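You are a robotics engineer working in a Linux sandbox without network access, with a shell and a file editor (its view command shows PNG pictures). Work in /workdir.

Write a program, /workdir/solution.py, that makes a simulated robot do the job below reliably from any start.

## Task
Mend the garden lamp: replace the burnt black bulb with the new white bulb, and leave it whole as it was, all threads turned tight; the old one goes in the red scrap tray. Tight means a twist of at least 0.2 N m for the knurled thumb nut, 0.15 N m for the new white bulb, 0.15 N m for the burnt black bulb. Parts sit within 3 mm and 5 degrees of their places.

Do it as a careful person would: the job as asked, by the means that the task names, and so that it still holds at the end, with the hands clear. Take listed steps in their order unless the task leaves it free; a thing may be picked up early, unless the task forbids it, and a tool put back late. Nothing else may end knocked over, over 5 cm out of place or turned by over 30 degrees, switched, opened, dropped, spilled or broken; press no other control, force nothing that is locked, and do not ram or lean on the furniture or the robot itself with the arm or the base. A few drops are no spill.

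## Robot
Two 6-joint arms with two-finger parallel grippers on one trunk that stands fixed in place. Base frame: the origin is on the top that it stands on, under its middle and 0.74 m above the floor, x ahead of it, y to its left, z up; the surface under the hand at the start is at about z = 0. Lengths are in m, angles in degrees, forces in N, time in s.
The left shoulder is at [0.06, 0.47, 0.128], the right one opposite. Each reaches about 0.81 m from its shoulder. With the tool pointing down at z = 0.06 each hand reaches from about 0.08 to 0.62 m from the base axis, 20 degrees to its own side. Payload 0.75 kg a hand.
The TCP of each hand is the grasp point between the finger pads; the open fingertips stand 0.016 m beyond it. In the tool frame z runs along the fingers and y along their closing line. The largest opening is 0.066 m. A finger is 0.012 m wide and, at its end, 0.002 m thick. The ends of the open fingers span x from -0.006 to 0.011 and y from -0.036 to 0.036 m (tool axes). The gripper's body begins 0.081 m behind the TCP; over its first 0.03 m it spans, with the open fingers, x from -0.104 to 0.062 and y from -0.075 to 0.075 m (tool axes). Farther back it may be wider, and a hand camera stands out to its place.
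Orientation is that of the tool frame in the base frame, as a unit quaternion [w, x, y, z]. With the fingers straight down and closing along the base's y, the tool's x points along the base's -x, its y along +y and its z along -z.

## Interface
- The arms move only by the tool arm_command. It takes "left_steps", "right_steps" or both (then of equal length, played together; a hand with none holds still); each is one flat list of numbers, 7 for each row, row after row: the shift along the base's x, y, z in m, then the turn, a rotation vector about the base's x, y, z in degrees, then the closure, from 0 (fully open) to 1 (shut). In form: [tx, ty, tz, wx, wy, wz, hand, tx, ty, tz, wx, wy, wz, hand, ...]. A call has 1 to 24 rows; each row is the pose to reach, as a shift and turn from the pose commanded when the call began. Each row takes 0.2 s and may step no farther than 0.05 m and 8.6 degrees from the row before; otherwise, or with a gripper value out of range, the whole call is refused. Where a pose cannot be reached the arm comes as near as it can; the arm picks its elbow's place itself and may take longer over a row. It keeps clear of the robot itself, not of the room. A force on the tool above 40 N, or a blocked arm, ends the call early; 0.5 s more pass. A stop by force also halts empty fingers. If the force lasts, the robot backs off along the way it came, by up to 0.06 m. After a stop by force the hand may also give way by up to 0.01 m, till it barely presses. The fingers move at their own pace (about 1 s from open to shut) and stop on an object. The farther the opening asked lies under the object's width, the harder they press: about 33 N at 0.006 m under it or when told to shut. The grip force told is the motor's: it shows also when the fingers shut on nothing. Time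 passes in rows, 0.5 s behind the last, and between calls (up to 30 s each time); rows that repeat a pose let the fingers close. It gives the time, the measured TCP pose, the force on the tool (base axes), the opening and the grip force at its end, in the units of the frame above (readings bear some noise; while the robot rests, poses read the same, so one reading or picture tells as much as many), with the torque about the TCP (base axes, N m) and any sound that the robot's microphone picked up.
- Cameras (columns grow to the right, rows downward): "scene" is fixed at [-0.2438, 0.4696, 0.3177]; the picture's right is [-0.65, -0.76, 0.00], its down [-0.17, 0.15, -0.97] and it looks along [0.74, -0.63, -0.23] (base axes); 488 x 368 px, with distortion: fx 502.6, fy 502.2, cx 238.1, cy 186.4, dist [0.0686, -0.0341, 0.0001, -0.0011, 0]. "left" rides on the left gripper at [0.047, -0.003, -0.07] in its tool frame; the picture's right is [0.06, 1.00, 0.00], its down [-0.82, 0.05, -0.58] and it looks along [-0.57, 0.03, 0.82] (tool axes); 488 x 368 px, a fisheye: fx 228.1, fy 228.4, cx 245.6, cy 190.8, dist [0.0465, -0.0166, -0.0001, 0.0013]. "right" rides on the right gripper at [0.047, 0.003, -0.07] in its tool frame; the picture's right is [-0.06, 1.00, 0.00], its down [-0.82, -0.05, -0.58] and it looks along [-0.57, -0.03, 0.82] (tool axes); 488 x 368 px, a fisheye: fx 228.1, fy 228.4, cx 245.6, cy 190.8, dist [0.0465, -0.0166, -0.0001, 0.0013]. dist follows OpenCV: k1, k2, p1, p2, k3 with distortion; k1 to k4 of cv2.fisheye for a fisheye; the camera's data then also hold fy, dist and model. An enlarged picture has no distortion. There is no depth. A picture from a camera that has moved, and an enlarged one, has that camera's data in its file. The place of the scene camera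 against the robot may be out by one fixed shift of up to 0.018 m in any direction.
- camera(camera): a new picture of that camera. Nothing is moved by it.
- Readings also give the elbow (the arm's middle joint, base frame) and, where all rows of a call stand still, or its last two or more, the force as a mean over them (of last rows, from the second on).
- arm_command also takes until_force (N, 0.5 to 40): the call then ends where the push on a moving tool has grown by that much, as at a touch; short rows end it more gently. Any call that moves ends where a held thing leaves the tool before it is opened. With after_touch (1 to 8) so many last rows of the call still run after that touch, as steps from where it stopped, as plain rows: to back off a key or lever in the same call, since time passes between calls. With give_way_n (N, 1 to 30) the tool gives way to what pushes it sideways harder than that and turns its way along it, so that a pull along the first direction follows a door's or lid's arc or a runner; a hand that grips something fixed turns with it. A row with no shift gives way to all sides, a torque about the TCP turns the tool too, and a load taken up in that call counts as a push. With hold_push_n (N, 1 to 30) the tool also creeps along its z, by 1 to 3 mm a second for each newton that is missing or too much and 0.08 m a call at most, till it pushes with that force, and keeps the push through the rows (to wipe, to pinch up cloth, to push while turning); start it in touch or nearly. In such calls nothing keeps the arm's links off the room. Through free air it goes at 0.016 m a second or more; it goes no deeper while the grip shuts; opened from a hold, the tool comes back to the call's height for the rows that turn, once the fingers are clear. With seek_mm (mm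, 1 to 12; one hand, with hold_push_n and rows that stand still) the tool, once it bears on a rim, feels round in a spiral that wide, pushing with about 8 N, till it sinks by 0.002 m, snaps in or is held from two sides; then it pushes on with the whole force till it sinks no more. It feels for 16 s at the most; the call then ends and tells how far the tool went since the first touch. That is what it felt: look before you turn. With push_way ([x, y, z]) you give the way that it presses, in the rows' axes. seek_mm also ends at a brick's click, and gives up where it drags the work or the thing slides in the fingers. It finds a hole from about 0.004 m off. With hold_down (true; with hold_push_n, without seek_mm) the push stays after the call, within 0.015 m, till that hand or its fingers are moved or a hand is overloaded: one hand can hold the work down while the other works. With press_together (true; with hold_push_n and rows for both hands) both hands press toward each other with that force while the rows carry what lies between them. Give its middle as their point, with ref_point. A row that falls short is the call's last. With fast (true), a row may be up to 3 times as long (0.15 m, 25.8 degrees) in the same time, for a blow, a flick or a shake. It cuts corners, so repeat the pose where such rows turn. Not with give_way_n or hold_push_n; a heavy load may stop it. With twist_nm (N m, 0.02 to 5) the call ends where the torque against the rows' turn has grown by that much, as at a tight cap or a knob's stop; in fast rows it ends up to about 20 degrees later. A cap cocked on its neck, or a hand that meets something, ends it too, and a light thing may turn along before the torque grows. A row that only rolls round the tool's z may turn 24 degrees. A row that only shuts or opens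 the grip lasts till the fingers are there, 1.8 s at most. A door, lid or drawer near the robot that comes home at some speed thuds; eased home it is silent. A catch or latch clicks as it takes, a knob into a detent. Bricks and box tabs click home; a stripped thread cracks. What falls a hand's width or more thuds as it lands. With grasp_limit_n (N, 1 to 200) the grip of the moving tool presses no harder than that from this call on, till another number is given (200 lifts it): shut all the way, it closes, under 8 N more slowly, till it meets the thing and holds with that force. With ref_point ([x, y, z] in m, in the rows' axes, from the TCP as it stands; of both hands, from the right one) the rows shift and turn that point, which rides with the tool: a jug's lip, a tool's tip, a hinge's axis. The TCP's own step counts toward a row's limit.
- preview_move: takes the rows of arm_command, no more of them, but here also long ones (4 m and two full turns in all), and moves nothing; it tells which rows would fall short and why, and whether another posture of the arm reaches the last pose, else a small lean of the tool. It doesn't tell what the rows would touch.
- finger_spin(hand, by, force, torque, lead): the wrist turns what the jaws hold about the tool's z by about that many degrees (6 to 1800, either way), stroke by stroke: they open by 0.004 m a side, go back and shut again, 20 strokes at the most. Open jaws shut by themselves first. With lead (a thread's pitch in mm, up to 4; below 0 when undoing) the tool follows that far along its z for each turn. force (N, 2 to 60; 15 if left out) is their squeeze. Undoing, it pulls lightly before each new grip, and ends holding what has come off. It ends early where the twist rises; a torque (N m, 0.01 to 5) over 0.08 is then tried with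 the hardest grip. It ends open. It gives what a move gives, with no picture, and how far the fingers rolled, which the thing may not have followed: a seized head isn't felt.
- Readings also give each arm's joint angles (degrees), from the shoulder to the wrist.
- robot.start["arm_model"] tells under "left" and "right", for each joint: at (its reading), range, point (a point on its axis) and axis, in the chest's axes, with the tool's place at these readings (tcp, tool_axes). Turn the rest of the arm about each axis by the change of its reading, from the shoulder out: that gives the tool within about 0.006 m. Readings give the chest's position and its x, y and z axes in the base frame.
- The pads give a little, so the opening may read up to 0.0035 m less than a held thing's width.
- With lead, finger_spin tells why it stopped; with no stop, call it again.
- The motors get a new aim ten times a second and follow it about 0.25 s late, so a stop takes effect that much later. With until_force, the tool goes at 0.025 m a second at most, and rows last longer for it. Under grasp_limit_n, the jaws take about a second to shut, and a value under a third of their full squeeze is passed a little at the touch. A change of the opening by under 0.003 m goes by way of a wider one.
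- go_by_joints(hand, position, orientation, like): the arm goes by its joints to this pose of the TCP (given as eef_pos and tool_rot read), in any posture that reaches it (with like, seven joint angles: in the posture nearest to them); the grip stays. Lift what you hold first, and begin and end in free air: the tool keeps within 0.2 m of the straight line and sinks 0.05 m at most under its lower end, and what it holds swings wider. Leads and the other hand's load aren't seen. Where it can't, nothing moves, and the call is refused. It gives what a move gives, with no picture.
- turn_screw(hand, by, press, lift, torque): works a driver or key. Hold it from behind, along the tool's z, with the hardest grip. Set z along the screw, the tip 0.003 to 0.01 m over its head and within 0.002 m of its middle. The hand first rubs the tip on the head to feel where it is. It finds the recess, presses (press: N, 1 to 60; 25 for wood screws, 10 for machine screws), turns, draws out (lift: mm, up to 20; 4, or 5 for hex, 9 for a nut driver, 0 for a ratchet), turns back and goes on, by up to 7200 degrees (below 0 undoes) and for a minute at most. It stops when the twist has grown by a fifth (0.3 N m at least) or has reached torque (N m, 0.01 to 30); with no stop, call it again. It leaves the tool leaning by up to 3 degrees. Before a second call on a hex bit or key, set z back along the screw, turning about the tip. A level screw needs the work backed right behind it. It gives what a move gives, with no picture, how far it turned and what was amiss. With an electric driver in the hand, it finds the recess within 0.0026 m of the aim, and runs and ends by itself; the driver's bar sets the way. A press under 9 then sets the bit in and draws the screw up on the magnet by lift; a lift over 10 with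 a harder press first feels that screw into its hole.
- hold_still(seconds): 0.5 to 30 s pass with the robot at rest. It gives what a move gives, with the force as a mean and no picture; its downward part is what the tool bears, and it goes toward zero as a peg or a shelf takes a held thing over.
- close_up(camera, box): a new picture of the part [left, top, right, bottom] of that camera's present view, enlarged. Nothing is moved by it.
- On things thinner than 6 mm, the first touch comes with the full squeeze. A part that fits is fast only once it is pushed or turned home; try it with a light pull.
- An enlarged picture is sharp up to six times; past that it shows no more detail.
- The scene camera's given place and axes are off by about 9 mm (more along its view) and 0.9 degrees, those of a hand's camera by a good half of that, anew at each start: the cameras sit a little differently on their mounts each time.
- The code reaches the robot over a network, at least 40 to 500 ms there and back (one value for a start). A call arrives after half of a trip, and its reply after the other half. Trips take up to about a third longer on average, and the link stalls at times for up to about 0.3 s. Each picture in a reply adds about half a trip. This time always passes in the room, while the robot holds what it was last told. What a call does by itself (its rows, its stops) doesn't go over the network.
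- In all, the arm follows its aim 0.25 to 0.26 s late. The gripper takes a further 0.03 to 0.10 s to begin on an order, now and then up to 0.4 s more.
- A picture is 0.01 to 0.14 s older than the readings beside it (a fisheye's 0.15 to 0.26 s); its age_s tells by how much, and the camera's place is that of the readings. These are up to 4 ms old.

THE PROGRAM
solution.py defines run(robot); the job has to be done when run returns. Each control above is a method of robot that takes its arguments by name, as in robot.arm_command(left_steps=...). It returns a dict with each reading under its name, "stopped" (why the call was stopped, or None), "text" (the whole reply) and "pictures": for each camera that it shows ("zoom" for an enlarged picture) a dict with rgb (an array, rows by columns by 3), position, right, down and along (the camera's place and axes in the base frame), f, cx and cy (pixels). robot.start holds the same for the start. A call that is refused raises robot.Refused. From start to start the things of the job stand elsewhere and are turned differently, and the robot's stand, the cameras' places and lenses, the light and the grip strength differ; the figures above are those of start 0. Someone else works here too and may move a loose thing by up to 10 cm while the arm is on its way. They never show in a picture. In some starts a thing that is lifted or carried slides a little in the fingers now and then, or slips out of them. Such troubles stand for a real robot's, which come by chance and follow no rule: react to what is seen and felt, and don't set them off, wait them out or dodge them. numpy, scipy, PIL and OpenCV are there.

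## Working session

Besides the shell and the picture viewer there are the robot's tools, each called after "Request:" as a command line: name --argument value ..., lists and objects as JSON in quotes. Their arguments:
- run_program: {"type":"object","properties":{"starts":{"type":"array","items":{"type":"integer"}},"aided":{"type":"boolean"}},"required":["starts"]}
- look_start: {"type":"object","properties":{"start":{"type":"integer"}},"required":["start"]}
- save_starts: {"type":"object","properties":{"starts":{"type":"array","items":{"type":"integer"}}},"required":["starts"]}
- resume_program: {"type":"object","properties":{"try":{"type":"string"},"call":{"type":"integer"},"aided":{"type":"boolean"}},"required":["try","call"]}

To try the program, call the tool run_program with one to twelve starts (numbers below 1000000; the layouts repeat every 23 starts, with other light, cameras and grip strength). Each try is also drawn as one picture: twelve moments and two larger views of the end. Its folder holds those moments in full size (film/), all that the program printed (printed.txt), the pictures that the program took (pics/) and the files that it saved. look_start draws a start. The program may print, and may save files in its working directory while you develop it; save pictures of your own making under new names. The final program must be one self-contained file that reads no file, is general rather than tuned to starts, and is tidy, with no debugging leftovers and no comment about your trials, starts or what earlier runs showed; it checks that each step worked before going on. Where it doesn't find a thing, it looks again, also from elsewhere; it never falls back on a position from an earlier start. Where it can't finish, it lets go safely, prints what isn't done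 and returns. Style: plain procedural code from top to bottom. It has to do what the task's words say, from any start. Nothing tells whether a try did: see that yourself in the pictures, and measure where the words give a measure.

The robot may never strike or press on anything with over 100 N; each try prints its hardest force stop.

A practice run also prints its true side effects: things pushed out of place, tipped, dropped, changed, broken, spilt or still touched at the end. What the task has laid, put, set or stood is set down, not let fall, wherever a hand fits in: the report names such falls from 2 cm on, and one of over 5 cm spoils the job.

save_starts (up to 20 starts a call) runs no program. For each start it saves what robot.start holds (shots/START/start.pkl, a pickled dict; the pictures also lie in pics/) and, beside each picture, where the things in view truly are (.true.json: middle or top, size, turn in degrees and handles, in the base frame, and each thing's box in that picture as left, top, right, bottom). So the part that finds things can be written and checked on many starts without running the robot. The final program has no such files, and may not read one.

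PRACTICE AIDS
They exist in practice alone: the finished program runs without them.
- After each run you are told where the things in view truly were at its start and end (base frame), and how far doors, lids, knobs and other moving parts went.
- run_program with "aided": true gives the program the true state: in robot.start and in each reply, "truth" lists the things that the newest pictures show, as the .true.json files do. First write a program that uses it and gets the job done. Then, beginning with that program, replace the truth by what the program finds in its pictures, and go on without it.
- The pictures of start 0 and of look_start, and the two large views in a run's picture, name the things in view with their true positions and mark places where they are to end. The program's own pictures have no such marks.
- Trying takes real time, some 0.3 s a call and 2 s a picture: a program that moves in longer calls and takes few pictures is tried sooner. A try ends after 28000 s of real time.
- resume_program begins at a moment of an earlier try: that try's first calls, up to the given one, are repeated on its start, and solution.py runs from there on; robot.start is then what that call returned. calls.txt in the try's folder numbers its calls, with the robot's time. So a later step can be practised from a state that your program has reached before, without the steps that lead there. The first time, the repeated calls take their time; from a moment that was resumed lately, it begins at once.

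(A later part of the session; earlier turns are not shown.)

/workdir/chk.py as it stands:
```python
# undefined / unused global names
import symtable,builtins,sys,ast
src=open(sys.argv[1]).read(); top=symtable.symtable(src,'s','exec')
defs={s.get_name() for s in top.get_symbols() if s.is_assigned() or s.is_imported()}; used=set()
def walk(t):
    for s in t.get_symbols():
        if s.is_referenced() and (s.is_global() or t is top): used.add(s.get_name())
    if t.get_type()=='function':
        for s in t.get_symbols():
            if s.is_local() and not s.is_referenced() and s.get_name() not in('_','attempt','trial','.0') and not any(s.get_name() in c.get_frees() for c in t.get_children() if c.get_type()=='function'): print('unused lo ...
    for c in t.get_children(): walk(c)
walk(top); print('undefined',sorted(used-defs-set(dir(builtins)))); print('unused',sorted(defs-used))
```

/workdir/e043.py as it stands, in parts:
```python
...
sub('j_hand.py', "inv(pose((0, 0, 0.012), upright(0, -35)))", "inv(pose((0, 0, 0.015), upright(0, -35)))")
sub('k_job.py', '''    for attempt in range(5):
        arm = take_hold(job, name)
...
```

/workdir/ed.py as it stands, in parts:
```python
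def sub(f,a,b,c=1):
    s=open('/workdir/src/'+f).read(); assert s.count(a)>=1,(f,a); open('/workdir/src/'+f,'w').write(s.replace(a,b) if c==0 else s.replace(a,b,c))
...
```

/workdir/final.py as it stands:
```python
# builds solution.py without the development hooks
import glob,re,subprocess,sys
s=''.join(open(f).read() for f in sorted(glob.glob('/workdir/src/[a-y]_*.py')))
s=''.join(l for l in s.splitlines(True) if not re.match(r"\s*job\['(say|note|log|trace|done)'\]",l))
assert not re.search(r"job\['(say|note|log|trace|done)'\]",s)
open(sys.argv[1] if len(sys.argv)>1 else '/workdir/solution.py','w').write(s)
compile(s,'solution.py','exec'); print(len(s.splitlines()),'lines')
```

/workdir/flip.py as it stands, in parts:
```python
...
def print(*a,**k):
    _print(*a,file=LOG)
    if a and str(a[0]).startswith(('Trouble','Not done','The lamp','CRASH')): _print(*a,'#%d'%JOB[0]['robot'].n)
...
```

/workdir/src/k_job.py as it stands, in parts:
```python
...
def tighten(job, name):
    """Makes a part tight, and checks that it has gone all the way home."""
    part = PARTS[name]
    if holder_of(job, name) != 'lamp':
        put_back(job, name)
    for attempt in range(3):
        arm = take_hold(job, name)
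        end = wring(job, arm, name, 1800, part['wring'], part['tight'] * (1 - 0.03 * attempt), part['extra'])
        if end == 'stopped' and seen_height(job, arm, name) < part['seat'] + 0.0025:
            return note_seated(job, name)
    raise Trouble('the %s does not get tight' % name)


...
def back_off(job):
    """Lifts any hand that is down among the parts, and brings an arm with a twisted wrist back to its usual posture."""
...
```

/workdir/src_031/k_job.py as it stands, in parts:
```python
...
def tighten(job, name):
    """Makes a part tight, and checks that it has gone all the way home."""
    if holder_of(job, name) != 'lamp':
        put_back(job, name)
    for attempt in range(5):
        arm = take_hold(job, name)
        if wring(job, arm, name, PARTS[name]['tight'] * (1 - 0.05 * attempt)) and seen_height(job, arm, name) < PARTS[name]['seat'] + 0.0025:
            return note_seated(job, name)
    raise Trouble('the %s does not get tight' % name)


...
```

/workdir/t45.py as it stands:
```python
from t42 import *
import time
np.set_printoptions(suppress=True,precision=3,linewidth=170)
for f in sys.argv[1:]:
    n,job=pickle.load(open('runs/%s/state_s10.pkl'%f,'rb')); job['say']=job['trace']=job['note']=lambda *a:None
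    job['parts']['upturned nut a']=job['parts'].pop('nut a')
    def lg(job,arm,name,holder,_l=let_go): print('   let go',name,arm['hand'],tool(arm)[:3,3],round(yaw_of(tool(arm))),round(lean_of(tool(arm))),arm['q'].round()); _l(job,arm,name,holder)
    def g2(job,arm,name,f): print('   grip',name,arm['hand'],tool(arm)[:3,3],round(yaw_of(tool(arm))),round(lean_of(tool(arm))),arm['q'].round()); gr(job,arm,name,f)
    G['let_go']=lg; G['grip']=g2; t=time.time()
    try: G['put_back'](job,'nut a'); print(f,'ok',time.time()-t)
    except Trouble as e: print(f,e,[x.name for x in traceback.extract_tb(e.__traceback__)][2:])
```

```bash
cd /workdir; python3 - <<'EOF'
from ed import sub
sub('k_job.py', "(1 - 0.03 * attempt)", "(1 - 0.05 * attempt)")
EOF
cat >> flip.py <<'EOF'
def succeeds(job, what, step, *arguments):
    for attempt in range(2):
        try:
            if attempt: back_off(job)
            step(job, *arguments); job['done'](what); return True
        except (Trouble, job['robot'].Refused) as trouble:
            print('Trouble while trying to %s: %s' % (what, trouble))
    return False
_call=call
def call(job,*a,**k):
    if getattr(job['robot'],'n',0)>430: raise KeyError('too long')
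    return _call(job,*a,**k)
EOF
./build.sh flip.py; timeout 100 python3 t45.py 041_start405 041_start402 2>&1 | tail -20; grep -h "^steps" runs/042_*/printed.txt; grep -h "DONE upset" runs/042_*/log.txt | cut -c1-60; grep -c . runs/041_start405/log.txt;  grep -h "tighten" runs/041_start405/log.txt | cut -c1-50 | uniq -c | head -20
```

```text
   grip upturned nut a right [ 0.392 -0.156  0.019] -107 45 [ 51.  60.  42. -19. 118. 153.]
   let go upturned nut a right [ 0.455 -0.231  0.017] -240 35 [ 46.  35.  86. -36.  71. -61.]
   grip fallen nut a right [ 0.463 -0.245  0.025] -240 45 [  13.   38.   85.   43.   77. -127.]
   let go fallen nut a right [ 0.479 -0.286  0.017] -35 35 [14. 44. 70. 24. 90. 41.]
   grip nut a right [ 0.471 -0.281  0.02 ] -35 0 [26. 27. 92. -1. 59. 58.]
   let go nut a right [ 0.29  -0.146  0.057] -246 0 [ 56.  15. 104.  -1.  60. -61.]
041_start405 ok 2.6881251335144043
   grip upturned nut a right [ 0.4   -0.176  0.019] -258 45 [  22.   26.  109.   61.   53. -119.]
   let go upturned nut a right [ 0.465 -0.249  0.017] -60 35 [14. 35. 87. 37. 72. 60.]
   grip fallen nut a right [ 0.457 -0.235  0.025] -60 45 [ 47.  37.  85. -42.  78. 126.]
   let go fallen nut a right [ 0.465 -0.249  0.017] -60 35 [14. 35. 87. 37. 72. 60.]
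   grip nut a right [ 0.461 -0.241  0.02 ] -30 0 [29. 28. 90.  1. 62. 61.]
   let go nut a right [ 0.374 -0.092  0.057] -238 0 [ 50.  31.  78.   1.  71. -71.]
041_start402 ok 2.4603281021118164
steps 4 calls 644 sim 992.9 real 1529
steps 4 calls 690 sim 1119.2 real 1559
steps 4 calls 667 sim 1041.3 real 1456
steps 2 calls 173 sim 315.7 real 573
DONE upset body:lamp[301.4,-103.6,0.3] y67 guard:lamp[301.4,
DONE upset body:lamp[345.0,-32.6,0.1] y-55 guard:lamp[345.0,
DONE upset body:lamp[274.5,-81.1,0.1] y-63 guard:lamp[274.5,
697
      1    tighten new bulb 0 #468 t787
      1    tighten new bulb 0 #471 t796
      1    tighten new bulb 1 #475 t804
      1    tighten new bulb 2 #479 t809
      1 DONE tighten the new bulb body:lamp[264.5,-86.5,0.
      1    tighten nut b 0 #722 t1176
      1    tighten nut b 0 #725 t1185
      1    tighten nut b 0 #727 t1192
      1    tighten nut b 0 #729 t1200
      1    tighten nut b 0 #732 t1209
      1    tighten nut b 0 #734 t1217
      1    tighten nut b 0 #736 t1226
      1    tighten nut b 1 #740 t1234
      1    tighten nut b 2 #744 t1239
      1 DONE tighten the nut b body:lamp[264.6,-85.1,-0.7]
      1    tighten nut a 0 #772 t1284
      1    tighten nut a 0 #774 t1293
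      1    tighten nut a 0 #776 t1302
      1    tighten nut a 1 #779 t1312
      1    tighten nut a 2 #783 t1317
```

Request:
run_program --starts '[400,402,405,407]' --aided true

```text
start 400: the program ran to its end; ended at 536 s after 324 calls; force stops 0; side effects: none; picture: runs/043_start400/film.png
truly, at the start (base frame, m): cast lamp body middle [0.307, -0.108, 0.024], turned -113.0 degrees; lamp glass middle [0.3, -0.106, 0.064], turned -113.0 degrees; wire lamp guard middle [0.3, -0.106, 0.078], turned -113.0 degrees; new white bulb middle [0.162, -0.005, 0.038], turned -98.0 degrees; knurled thumb nut middle [0.326, -0.045, 0.04], turned -113.0 degrees; knurled thumb nut middle [0.274, -0.167, 0.04], turned -113.0 degrees; burnt black bulb middle [0.3, -0.106, 0.059], turned -113.0 degrees; red scrap tray top [0.32, -0.37, 0.004], turned -90.0 degrees; bulb block middle [0.33, 0.145, 0.014], turned -90.0 degrees; leaflet middle [0.513, -0.106, 0.133], turned -89.0 degrees; red scrap tray middle [0.32, -0.37, 0.015], turned -90.0 degrees; blue cartridge fuse middle [0.38, 0.322, 0.03], turned -90.0 degrees; green cartridge fuse middle [0.38, 0.363, 0.03], turned -90.0 degrees; porcelain screw cap middle [0.293, 0.393, 0.019], turned -90.0 degrees; grey cartridge fuse middle [0.38, 0.404, 0.03], turned -90.0 degrees; fuse rack middle [0.38, 0.404, 0.015], turned -90.0 degrees
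truly, at the end (base frame, m): cast lamp body middle [0.306, -0.107, 0.024], turned -113.0 degrees; lamp glass middle [0.3, -0.106, 0.064], turned -113.0 degrees; wire lamp guard middle [0.3, -0.106, 0.078], turned -113.0 degrees; new white bulb middle [0.162, -0.005, 0.038], turned -98.0 degrees; knurled thumb nut middle [0.198, -0.241, 0.008], turned 134.0 degrees; knurled thumb nut middle [0.274, -0.166, 0.04], turned -113.0 degrees; burnt black bulb middle [0.3, -0.106, 0.059], turned -113.0 degrees; red scrap tray top [0.32, -0.37, 0.004], turned -90.0 degrees; porcelain screw cap middle [0.293, 0.461, 0.019], turned -90.0 degrees; porcelain screw cap middle [0.225, 0.427, 0.019], turned -90.0 degrees; porcelain screw cap middle [0.293, 0.393, 0.019], turned -90.0 degrees; porcelain screw cap middle [0.225, 0.495, 0.019], turned -90.0 degrees; yellow cartridge fuse middle [0.38, 0.445, 0.03], turned -90.0 degrees; grey cartridge fuse middle [0.38, 0.404, 0.03], turned -90.0 degrees; red cartridge fuse middle [0.38, 0.486, 0.03], turned -90.0 degrees; green cartridge fuse middle [0.38, 0.363, 0.03], turned -90.0 degrees
Trouble while trying to mend: the nut a has fallen #231
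END nut a:right[178.3,-246.9,14.0] y122 nut[176,-248,22] y108 t0 nut[274,-166,40] y-113 t0
The lamp is mended. #324
steps 5 calls 324 sim 535.7 real 957

start 402: the program ran to its end; ended at 388 s after 236 calls; force stops 0; side effects: none; picture: runs/043_start402/film.png
truly, at the start (base frame, m): cast lamp body middle [0.351, -0.029, 0.024], turned -56.0 degrees; lamp glass middle [0.346, -0.034, 0.064], turned -56.0 degrees; wire lamp guard middle [0.346, -0.034, 0.078], turned -56.0 degrees; new white bulb middle [0.248, 0.129, 0.038], turned -29.0 degrees; knurled thumb nut middle [0.309, 0.021, 0.04], turned -56.0 degrees; knurled thumb nut middle [0.383, -0.088, 0.04], turned -56.0 degrees; burnt black bulb middle [0.346, -0.034, 0.059], turned -56.0 degrees; red scrap tray top [0.32, -0.32, 0.004], turned -90.0 degrees; red scrap tray middle [0.32, -0.32, 0.015], turned -90.0 degrees; bulb block middle [0.33, 0.195, 0.014], turned -90.0 degrees; leaflet middle [0.597, 0.013, 0.133], turned -90.0 degrees; blue cartridge fuse middle [0.38, 0.372, 0.03], turned -90.0 degrees; green cartridge fuse middle [0.38, 0.413, 0.03], turned -90.0 degrees; porcelain screw cap middle [0.293, 0.443, 0.019], turned -90.0 degrees
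truly, at the end (base frame, m): cast lamp body middle [0.35, -0.031, 0.024], turned -57.0 degrees; lamp glass middle [0.345, -0.035, 0.064], turned -57.0 degrees; wire lamp guard middle [0.345, -0.034, 0.078], turned -57.0 degrees; new white bulb middle [0.248, 0.129, 0.038], turned -29.0 degrees; knurled thumb nut middle [0.309, 0.02, 0.04], turned -57.0 degrees; knurled thumb nut middle [0.478, -0.321, 0.008], turned 78.0 degrees; burnt black bulb middle [0.345, -0.035, 0.059], turned -57.0 degrees; red scrap tray top [0.32, -0.32, 0.004], turned -90.0 degrees; porcelain screw cap middle [0.293, 0.443, 0.019], turned -90.0 degrees; porcelain screw cap middle [0.225, 0.477, 0.019], turned -90.0 degrees; porcelain screw cap middle [0.293, 0.511, 0.019], turned -90.0 degrees; grey cartridge fuse middle [0.38, 0.454, 0.03], turned -90.0 degrees; green cartridge fuse middle [0.38, 0.413, 0.03], turned -90.0 degrees; yellow cartridge fuse middle [0.38, 0.495, 0.03], turned -90.0 degrees; blue cartridge fuse middle [0.38, 0.372, 0.03], turned -90.0 degrees; fuse rack middle [0.38, 0.454, 0.015], turned -90.0 degrees
END nut a:right[467.4,-285.7,8.3] y0 nut[309,20,40] y-57 t0 nut[466,-287,17] y83 t1
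The lamp is mended. #236
steps 5 calls 236 sim 388.3 real 709

start 405: the program ran to its end; ended at 485 s after 313 calls; force stops 0; side effects: none; picture: runs/043_start405/film.png
truly, at the start (base frame, m): cast lamp body middle [0.277, -0.077, 0.024], turned -63.0 degrees; lamp glass middle [0.271, -0.081, 0.064], turned -63.0 degrees; wire lamp guard middle [0.271, -0.081, 0.078], turned -63.0 degrees; new white bulb middle [0.41, -0.027, 0.038], turned -105.0 degrees; knurled thumb nut middle [0.241, -0.022, 0.04], turned -63.0 degrees; knurled thumb nut middle [0.302, -0.14, 0.04], turned -63.0 degrees; burnt black bulb middle [0.271, -0.081, 0.059], turned -63.0 degrees; red scrap tray top [0.32, -0.32, 0.004], turned -90.0 degrees; red scrap tray middle [0.32, -0.32, 0.015], turned -90.0 degrees; bulb block middle [0.33, 0.195, 0.014], turned -90.0 degrees; leaflet middle [0.592, 0.002, 0.133], turned -96.0 degrees; blue cartridge fuse middle [0.38, 0.372, 0.03], turned -90.0 degrees
truly, at the end (base frame, m): cast lamp body middle [0.276, -0.078, 0.024], turned -63.0 degrees; lamp glass middle [0.271, -0.081, 0.064], turned -63.0 degrees; wire lamp guard middle [0.271, -0.081, 0.078], turned -63.0 degrees; new white bulb middle [0.41, -0.027, 0.038], turned -105.0 degrees; knurled thumb nut middle [0.241, -0.022, 0.04], turned -63.0 degrees; knurled thumb nut middle [0.482, -0.368, 0.008], turned 179.0 degrees; burnt black bulb middle [0.271, -0.081, 0.059], turned -63.0 degrees; red scrap tray top [0.32, -0.32, 0.004], turned -90.0 degrees; porcelain screw cap middle [0.293, 0.443, 0.019], turned -90.0 degrees; porcelain screw cap middle [0.225, 0.477, 0.019], turned -90.0 degrees; porcelain screw cap middle [0.293, 0.511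, 0.019], turned -90.0 degrees; grey cartridge fuse middle [0.38, 0.454, 0.03], turned -90.0 degrees; green cartridge fuse middle [0.38, 0.413, 0.03], turned -90.0 degrees; porcelain screw cap middle [0.225, 0.545, 0.019], turned -90.0 degrees; yellow cartridge fuse middle [0.38, 0.495, 0.03], turned -90.0 degrees; blue cartridge fuse middle [0.38, 0.372, 0.03], turned -90.0 degrees
Trouble while trying to mend: the nut a has fallen #221
END nut a:right[500.9,-365.0,9.0] y-46 nut[241,-22,40] y-63 t0 nut[503,-361,18] y-179 t1
The lamp is mended. #313
steps 5 calls 313 sim 484.7 real 891

start 407: the program ran to its end; ended at 513 s after 320 calls; force stops 0; side effects: none; picture: runs/043_start407/film.png
truly, at the start (base frame, m): cast lamp body middle [0.363, -0.094, 0.024], turned -163.0 degrees; lamp glass middle [0.36, -0.088, 0.064], turned -163.0 degrees; wire lamp guard middle [0.36, -0.088, 0.078], turned -163.0 degrees; new white bulb middle [0.175, 0.069, 0.038], turned 19.0 degrees; knurled thumb nut middle [0.423, -0.069, 0.04], turned -163.0 degrees; knurled thumb nut middle [0.297, -0.107, 0.04], turned -163.0 degrees; burnt black bulb middle [0.36, -0.088, 0.059], turned -163.0 degrees; red scrap tray top [0.32, -0.32, 0.004], turned -90.0 degrees; bulb block middle [0.33, 0.195, 0.014], turned -90.0 degrees; leaflet middle [0.583, 0.054, 0.133], turned -88.0 degrees; red scrap tray middle [0.32, -0.32, 0.015], turned -90.0 degrees; blue cartridge fuse middle [0.38, 0.372, 0.03], turned -90.0 degrees
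truly, at the end (base frame, m): cast lamp body middle [0.363, -0.096, 0.024], turned -165.0 degrees; lamp glass middle [0.36, -0.09, 0.064], turned -165.0 degrees; wire lamp guard middle [0.36, -0.09, 0.078], turned -165.0 degrees; new white bulb middle [0.175, 0.069, 0.038], turned 19.0 degrees; knurled thumb nut middle [0.511, -0.359, 0.008], turned 64.0 degrees; knurled thumb nut middle [0.297, -0.107, 0.04], turned -165.0 degrees; burnt black bulb middle [0.36, -0.09, 0.059], turned -165.0 degrees; red scrap tray top [0.32, -0.32, 0.004], turned -90.0 degrees; porcelain screw cap middle [0.293, 0.443, 0.019], turned -90.0 degrees; porcelain screw cap middle [0.225, 0.477, 0.019], turned -90.0 degrees; porcelain screw cap middle [0.293, 0.511, 0.019], turned -90.0 degrees; grey cartridge fuse middle [0.38, 0.454, 0.03], turned -90.0 degrees; green cartridge fuse middle [0.38, 0.413, 0.03], turned -90.0 degrees; porcelain screw cap middle [0.225, 0.545, 0.019], turned -90.0 degrees; yellow cartridge fuse middle [0.38, 0.495, 0.03], turned -90.0 degrees; blue cartridge fuse middle [0.38, 0.372, 0.03], turned -90.0 degrees
Trouble while trying to mend: the nut a has fallen #217
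END nut a:right[553.4,-372.4,10.0] y108 nut[555,-374,17] y62 t1 nut[297,-107,40] y-165 t0
The lamp is mended. #320
steps 5 calls 320 sim 513.2 real 921
```

```bash
cd /workdir; for s in 400 402 405 407; do echo == $s; grep -E "TIP|SEARCH|lie |set_down|Trouble|END|DONE upset" runs/043_start$s/log.txt | cut -c1-190; done
```

```text
== 400
   set_down nut a -0.0004 #143 t296
   set_down nut a -0.0051 #177 t340
TIP1 fallen nut a:table[131.5,-185.0,0.2] y133 nut[128,-185,13] y44 t90 nut[274,-166,40] y-113 t0
SEARCH True fallen nut a:table[131.1,-186.0,-2.4] y133 nut[128,-185,13] y44 t90 nut[274,-166,40] y-113 t0
SEARCH True fallen nut a:table[129.3,-183.4,-5.3] y139 nut[128,-185,13] y44 t90 nut[274,-166,40] y-113 t0
   set_down fallen nut a -0.0058 #221 t403
TIP2 nut a:table[187.9,-220.3,0.0] y0 nut[186,-223,8] y-164 t180 nut[274,-166,40] y-113 t0
DONE upset body:lamp[300.9,-105.1,0.2] y66 guard:lamp[300.9,-105.1,29.2] y66 glass:lamp[300.9,-105.1,21.2] y66 nut b:lamp[274.7,-165.7,33.2] y66 old bulb:lamp[300.9,-105.1,21.2] y66 tray:tab
   lie nut a 0.6743 {'nut a': np.float64(0.67), 'fallen nut a': np.float64(0.6), 'upturned nut a': np.float64(0.8)} #231 t415
Trouble while trying to mend: the nut a has fallen
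   set_down upturned nut a -0.0021 #264 t463
   set_down fallen nut a -0.006 #293 t498
   set_down nut a -0.0021 #321 t529
== 402
   set_down nut a -0.0009 #133 t252
   set_down nut a -0.0069 #163 t293
TIP1 fallen nut a:table[461.8,-242.7,-0.8] y118 nut[309,20,40] y-57 t0 nut[460,-242,13] y28 t90
SEARCH True fallen nut a:table[463.2,-244.5,-1.5] y117 nut[309,20,40] y-57 t0 nut[460,-242,13] y28 t90
SEARCH True fallen nut a:table[462.4,-244.2,-1.6] y116 nut[309,20,40] y-57 t0 nut[460,-242,13] y28 t90
   set_down fallen nut a -0.0061 #200 t345
TIP2 nut a:table[489.3,-300.2,0.0] y0 nut[309,20,40] y-57 t0 nut[468,-285,8] y83 t0
DONE upset body:lamp[344.7,-33.7,0.4] y-57 guard:lamp[344.7,-33.7,29.4] y-57 glass:lamp[344.7,-33.7,21.4] y-57 nut b:lamp[308.8,21.7,33.4] y-57 old bulb:lamp[344.7,-33.7,21.4] y-57 tray:tabl
   set_down nut a -0.0022 #232 t381
== 405
   set_down nut a -0.0002 #133 t253
   set_down nut a -0.0066 #164 t294
TIP1 fallen nut a:table[485.0,-275.5,-5.7] y143 nut[241,-22,40] y-63 t0 nut[486,-271,13] y55 t90
SEARCH True fallen nut a:table[491.6,-269.9,-1.0] y145 nut[241,-22,40] y-63 t0 nut[491,-263,13] y56 t90
SEARCH False fallen nut a:table[481.6,-279.1,0.0] y143 nut[241,-22,40] y-63 t0 nut[491,-263,13] y56 t90
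   set_down fallen nut a -0.0061 #212 t357
TIP2 nut a:table[490.5,-312.8,0.0] y0 nut[241,-22,40] y-63 t0 nut[478,-294,13] y100 t90
DONE upset body:lamp[271.7,-81.3,0.1] y-63 guard:lamp[271.7,-81.3,29.1] y-63 glass:lamp[271.7,-81.3,21.1] y-63 nut b:lamp[242.4,-22.1,33.1] y-63 old bulb:lamp[271.7,-81.3,21.1] y-63 tray:tab
Trouble while trying to mend: the nut a has fallen
   set_down fallen nut a -0.002 #250 t408
   set_down fallen nut a -0.0059 #280 t446
   set_down nut a -0.0017 #309 t478
== 407
   set_down nut a -0.0005 #140 t267
   set_down nut a -0.0055 #170 t310
TIP1 fallen nut a:table[481.7,-311.1,0.1] y141 nut[481,-311,13] y-130 t90 nut[297,-107,40] y-165 t0
SEARCH True fallen nut a:table[481.6,-312.4,-2.4] y139 nut[481,-311,13] y-130 t90 nut[297,-107,40] y-165 t0
SEARCH False fallen nut a:table[479.8,-308.3,0.0] y140 nut[481,-311,13] y-130 t90 nut[297,-107,40] y-165 t0
   set_down fallen nut a -0.0057 #207 t362
TIP2 nut a:table[482.8,-309.8,0.0] y0 nut[483,-308,8] y-54 t180 nut[297,-107,40] y-165 t0
DONE upset body:lamp[356.8,-90.3,0.2] y15 guard:lamp[356.8,-90.3,29.2] y15 glass:lamp[356.8,-90.3,21.2] y15 nut b:lamp[293.3,-107.9,33.2] y15 old bulb:lamp[356.8,-90.3,21.2] y15 tray:table[3
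   lie nut a 0.6265 {'nut a': np.float64(0.63), 'fallen nut a': np.float64(0.65), 'upturned nut a': np.float64(0.83)} #217 t376
Trouble while trying to mend: the nut a has fallen
   set_down upturned nut a -0.0021 #248 t422
   set_down fallen nut a -0.0032 #278 t461
   set_down nut a 0.0003 #317 t507
```

```bash
cd /workdir; rm -rf src_044; cp -r src src_044; python3 final.py; python3 final.py /tmp/all.py; python3 chk.py /tmp/all.py | tail -2; cmp solution.py /tmp/all.py; cp solution.py solution_044.py; python3 -m py_compile solution.py; wc -l solution.py; grep -nE "job\['(say|note|log|trace|done)'\]|truth|open\(" solution.py | head; grep -n "def see_lie" -A 24 solution.py
```

```text
1851 lines
1851 lines
undefined []
unused ['run', 'set_aside']
1851 solution.py
1126:def see_lie(job, arm, pic, name):
1127-    """If the hand is close over a nut on the table, looks which way up it lies, and notes a change."""
1128-    camera, others, T = eye(arm), around(job, arm, [name]), place_of(job, name)
1129-    ray = apply(T, (0, 0, PARTS[name]['middle'])) - camera[:3, 3]
1130-    if norm(ray) > 0.135 or tool(arm)[2, 2] > -0.94:
1131-        return
1132-
1133-    def fitted(lie, yaws):
1134-        part = PARTS[lie]
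1135-        spot = (camera[:3, 3] + ray * (part['middle'] - camera[2, 3]) / ray[2]) * (1, 1, 0)
1136-        starts = [inv(camera) @ pose(spot, rot_z(heading(T[:3, 0]) + yaw)) for yaw in yaws]
1137-        sigma = [0.3, 0.3, 10 if part['period'] else 0.01, 3, 3, 1.5]
1138-        return best_fit((fit(pic, part.get('face', part['shape']), S, others, sigma, (4, 2, 1.2, 0.8)) for S in starts), 'even')
1139-
1140-    thought = fitted(name, [0])['even']
1141-    if thought < 0.8:
1142-        fits = {lie: fitted(lie, range(0, PARTS[lie]['period'] or 1, 20)) for lie in lies_of(name)}
1143-        lie = max(fits, key=lambda lie: fits[lie]['even'])
1144-        if fits[lie]['even'] > max(0.65, thought + 0.1):
1145-            del job['parts'][name]
1146-            job['parts'][lie] = 'table', standing(camera @ fits[lie]['T'])
1147-
1148-
1149-def locate(job, arm, name):
1150-    """Looks at a part and searches for it if it is not there. It is a trouble if it has fallen over, or off the lamp."""
```

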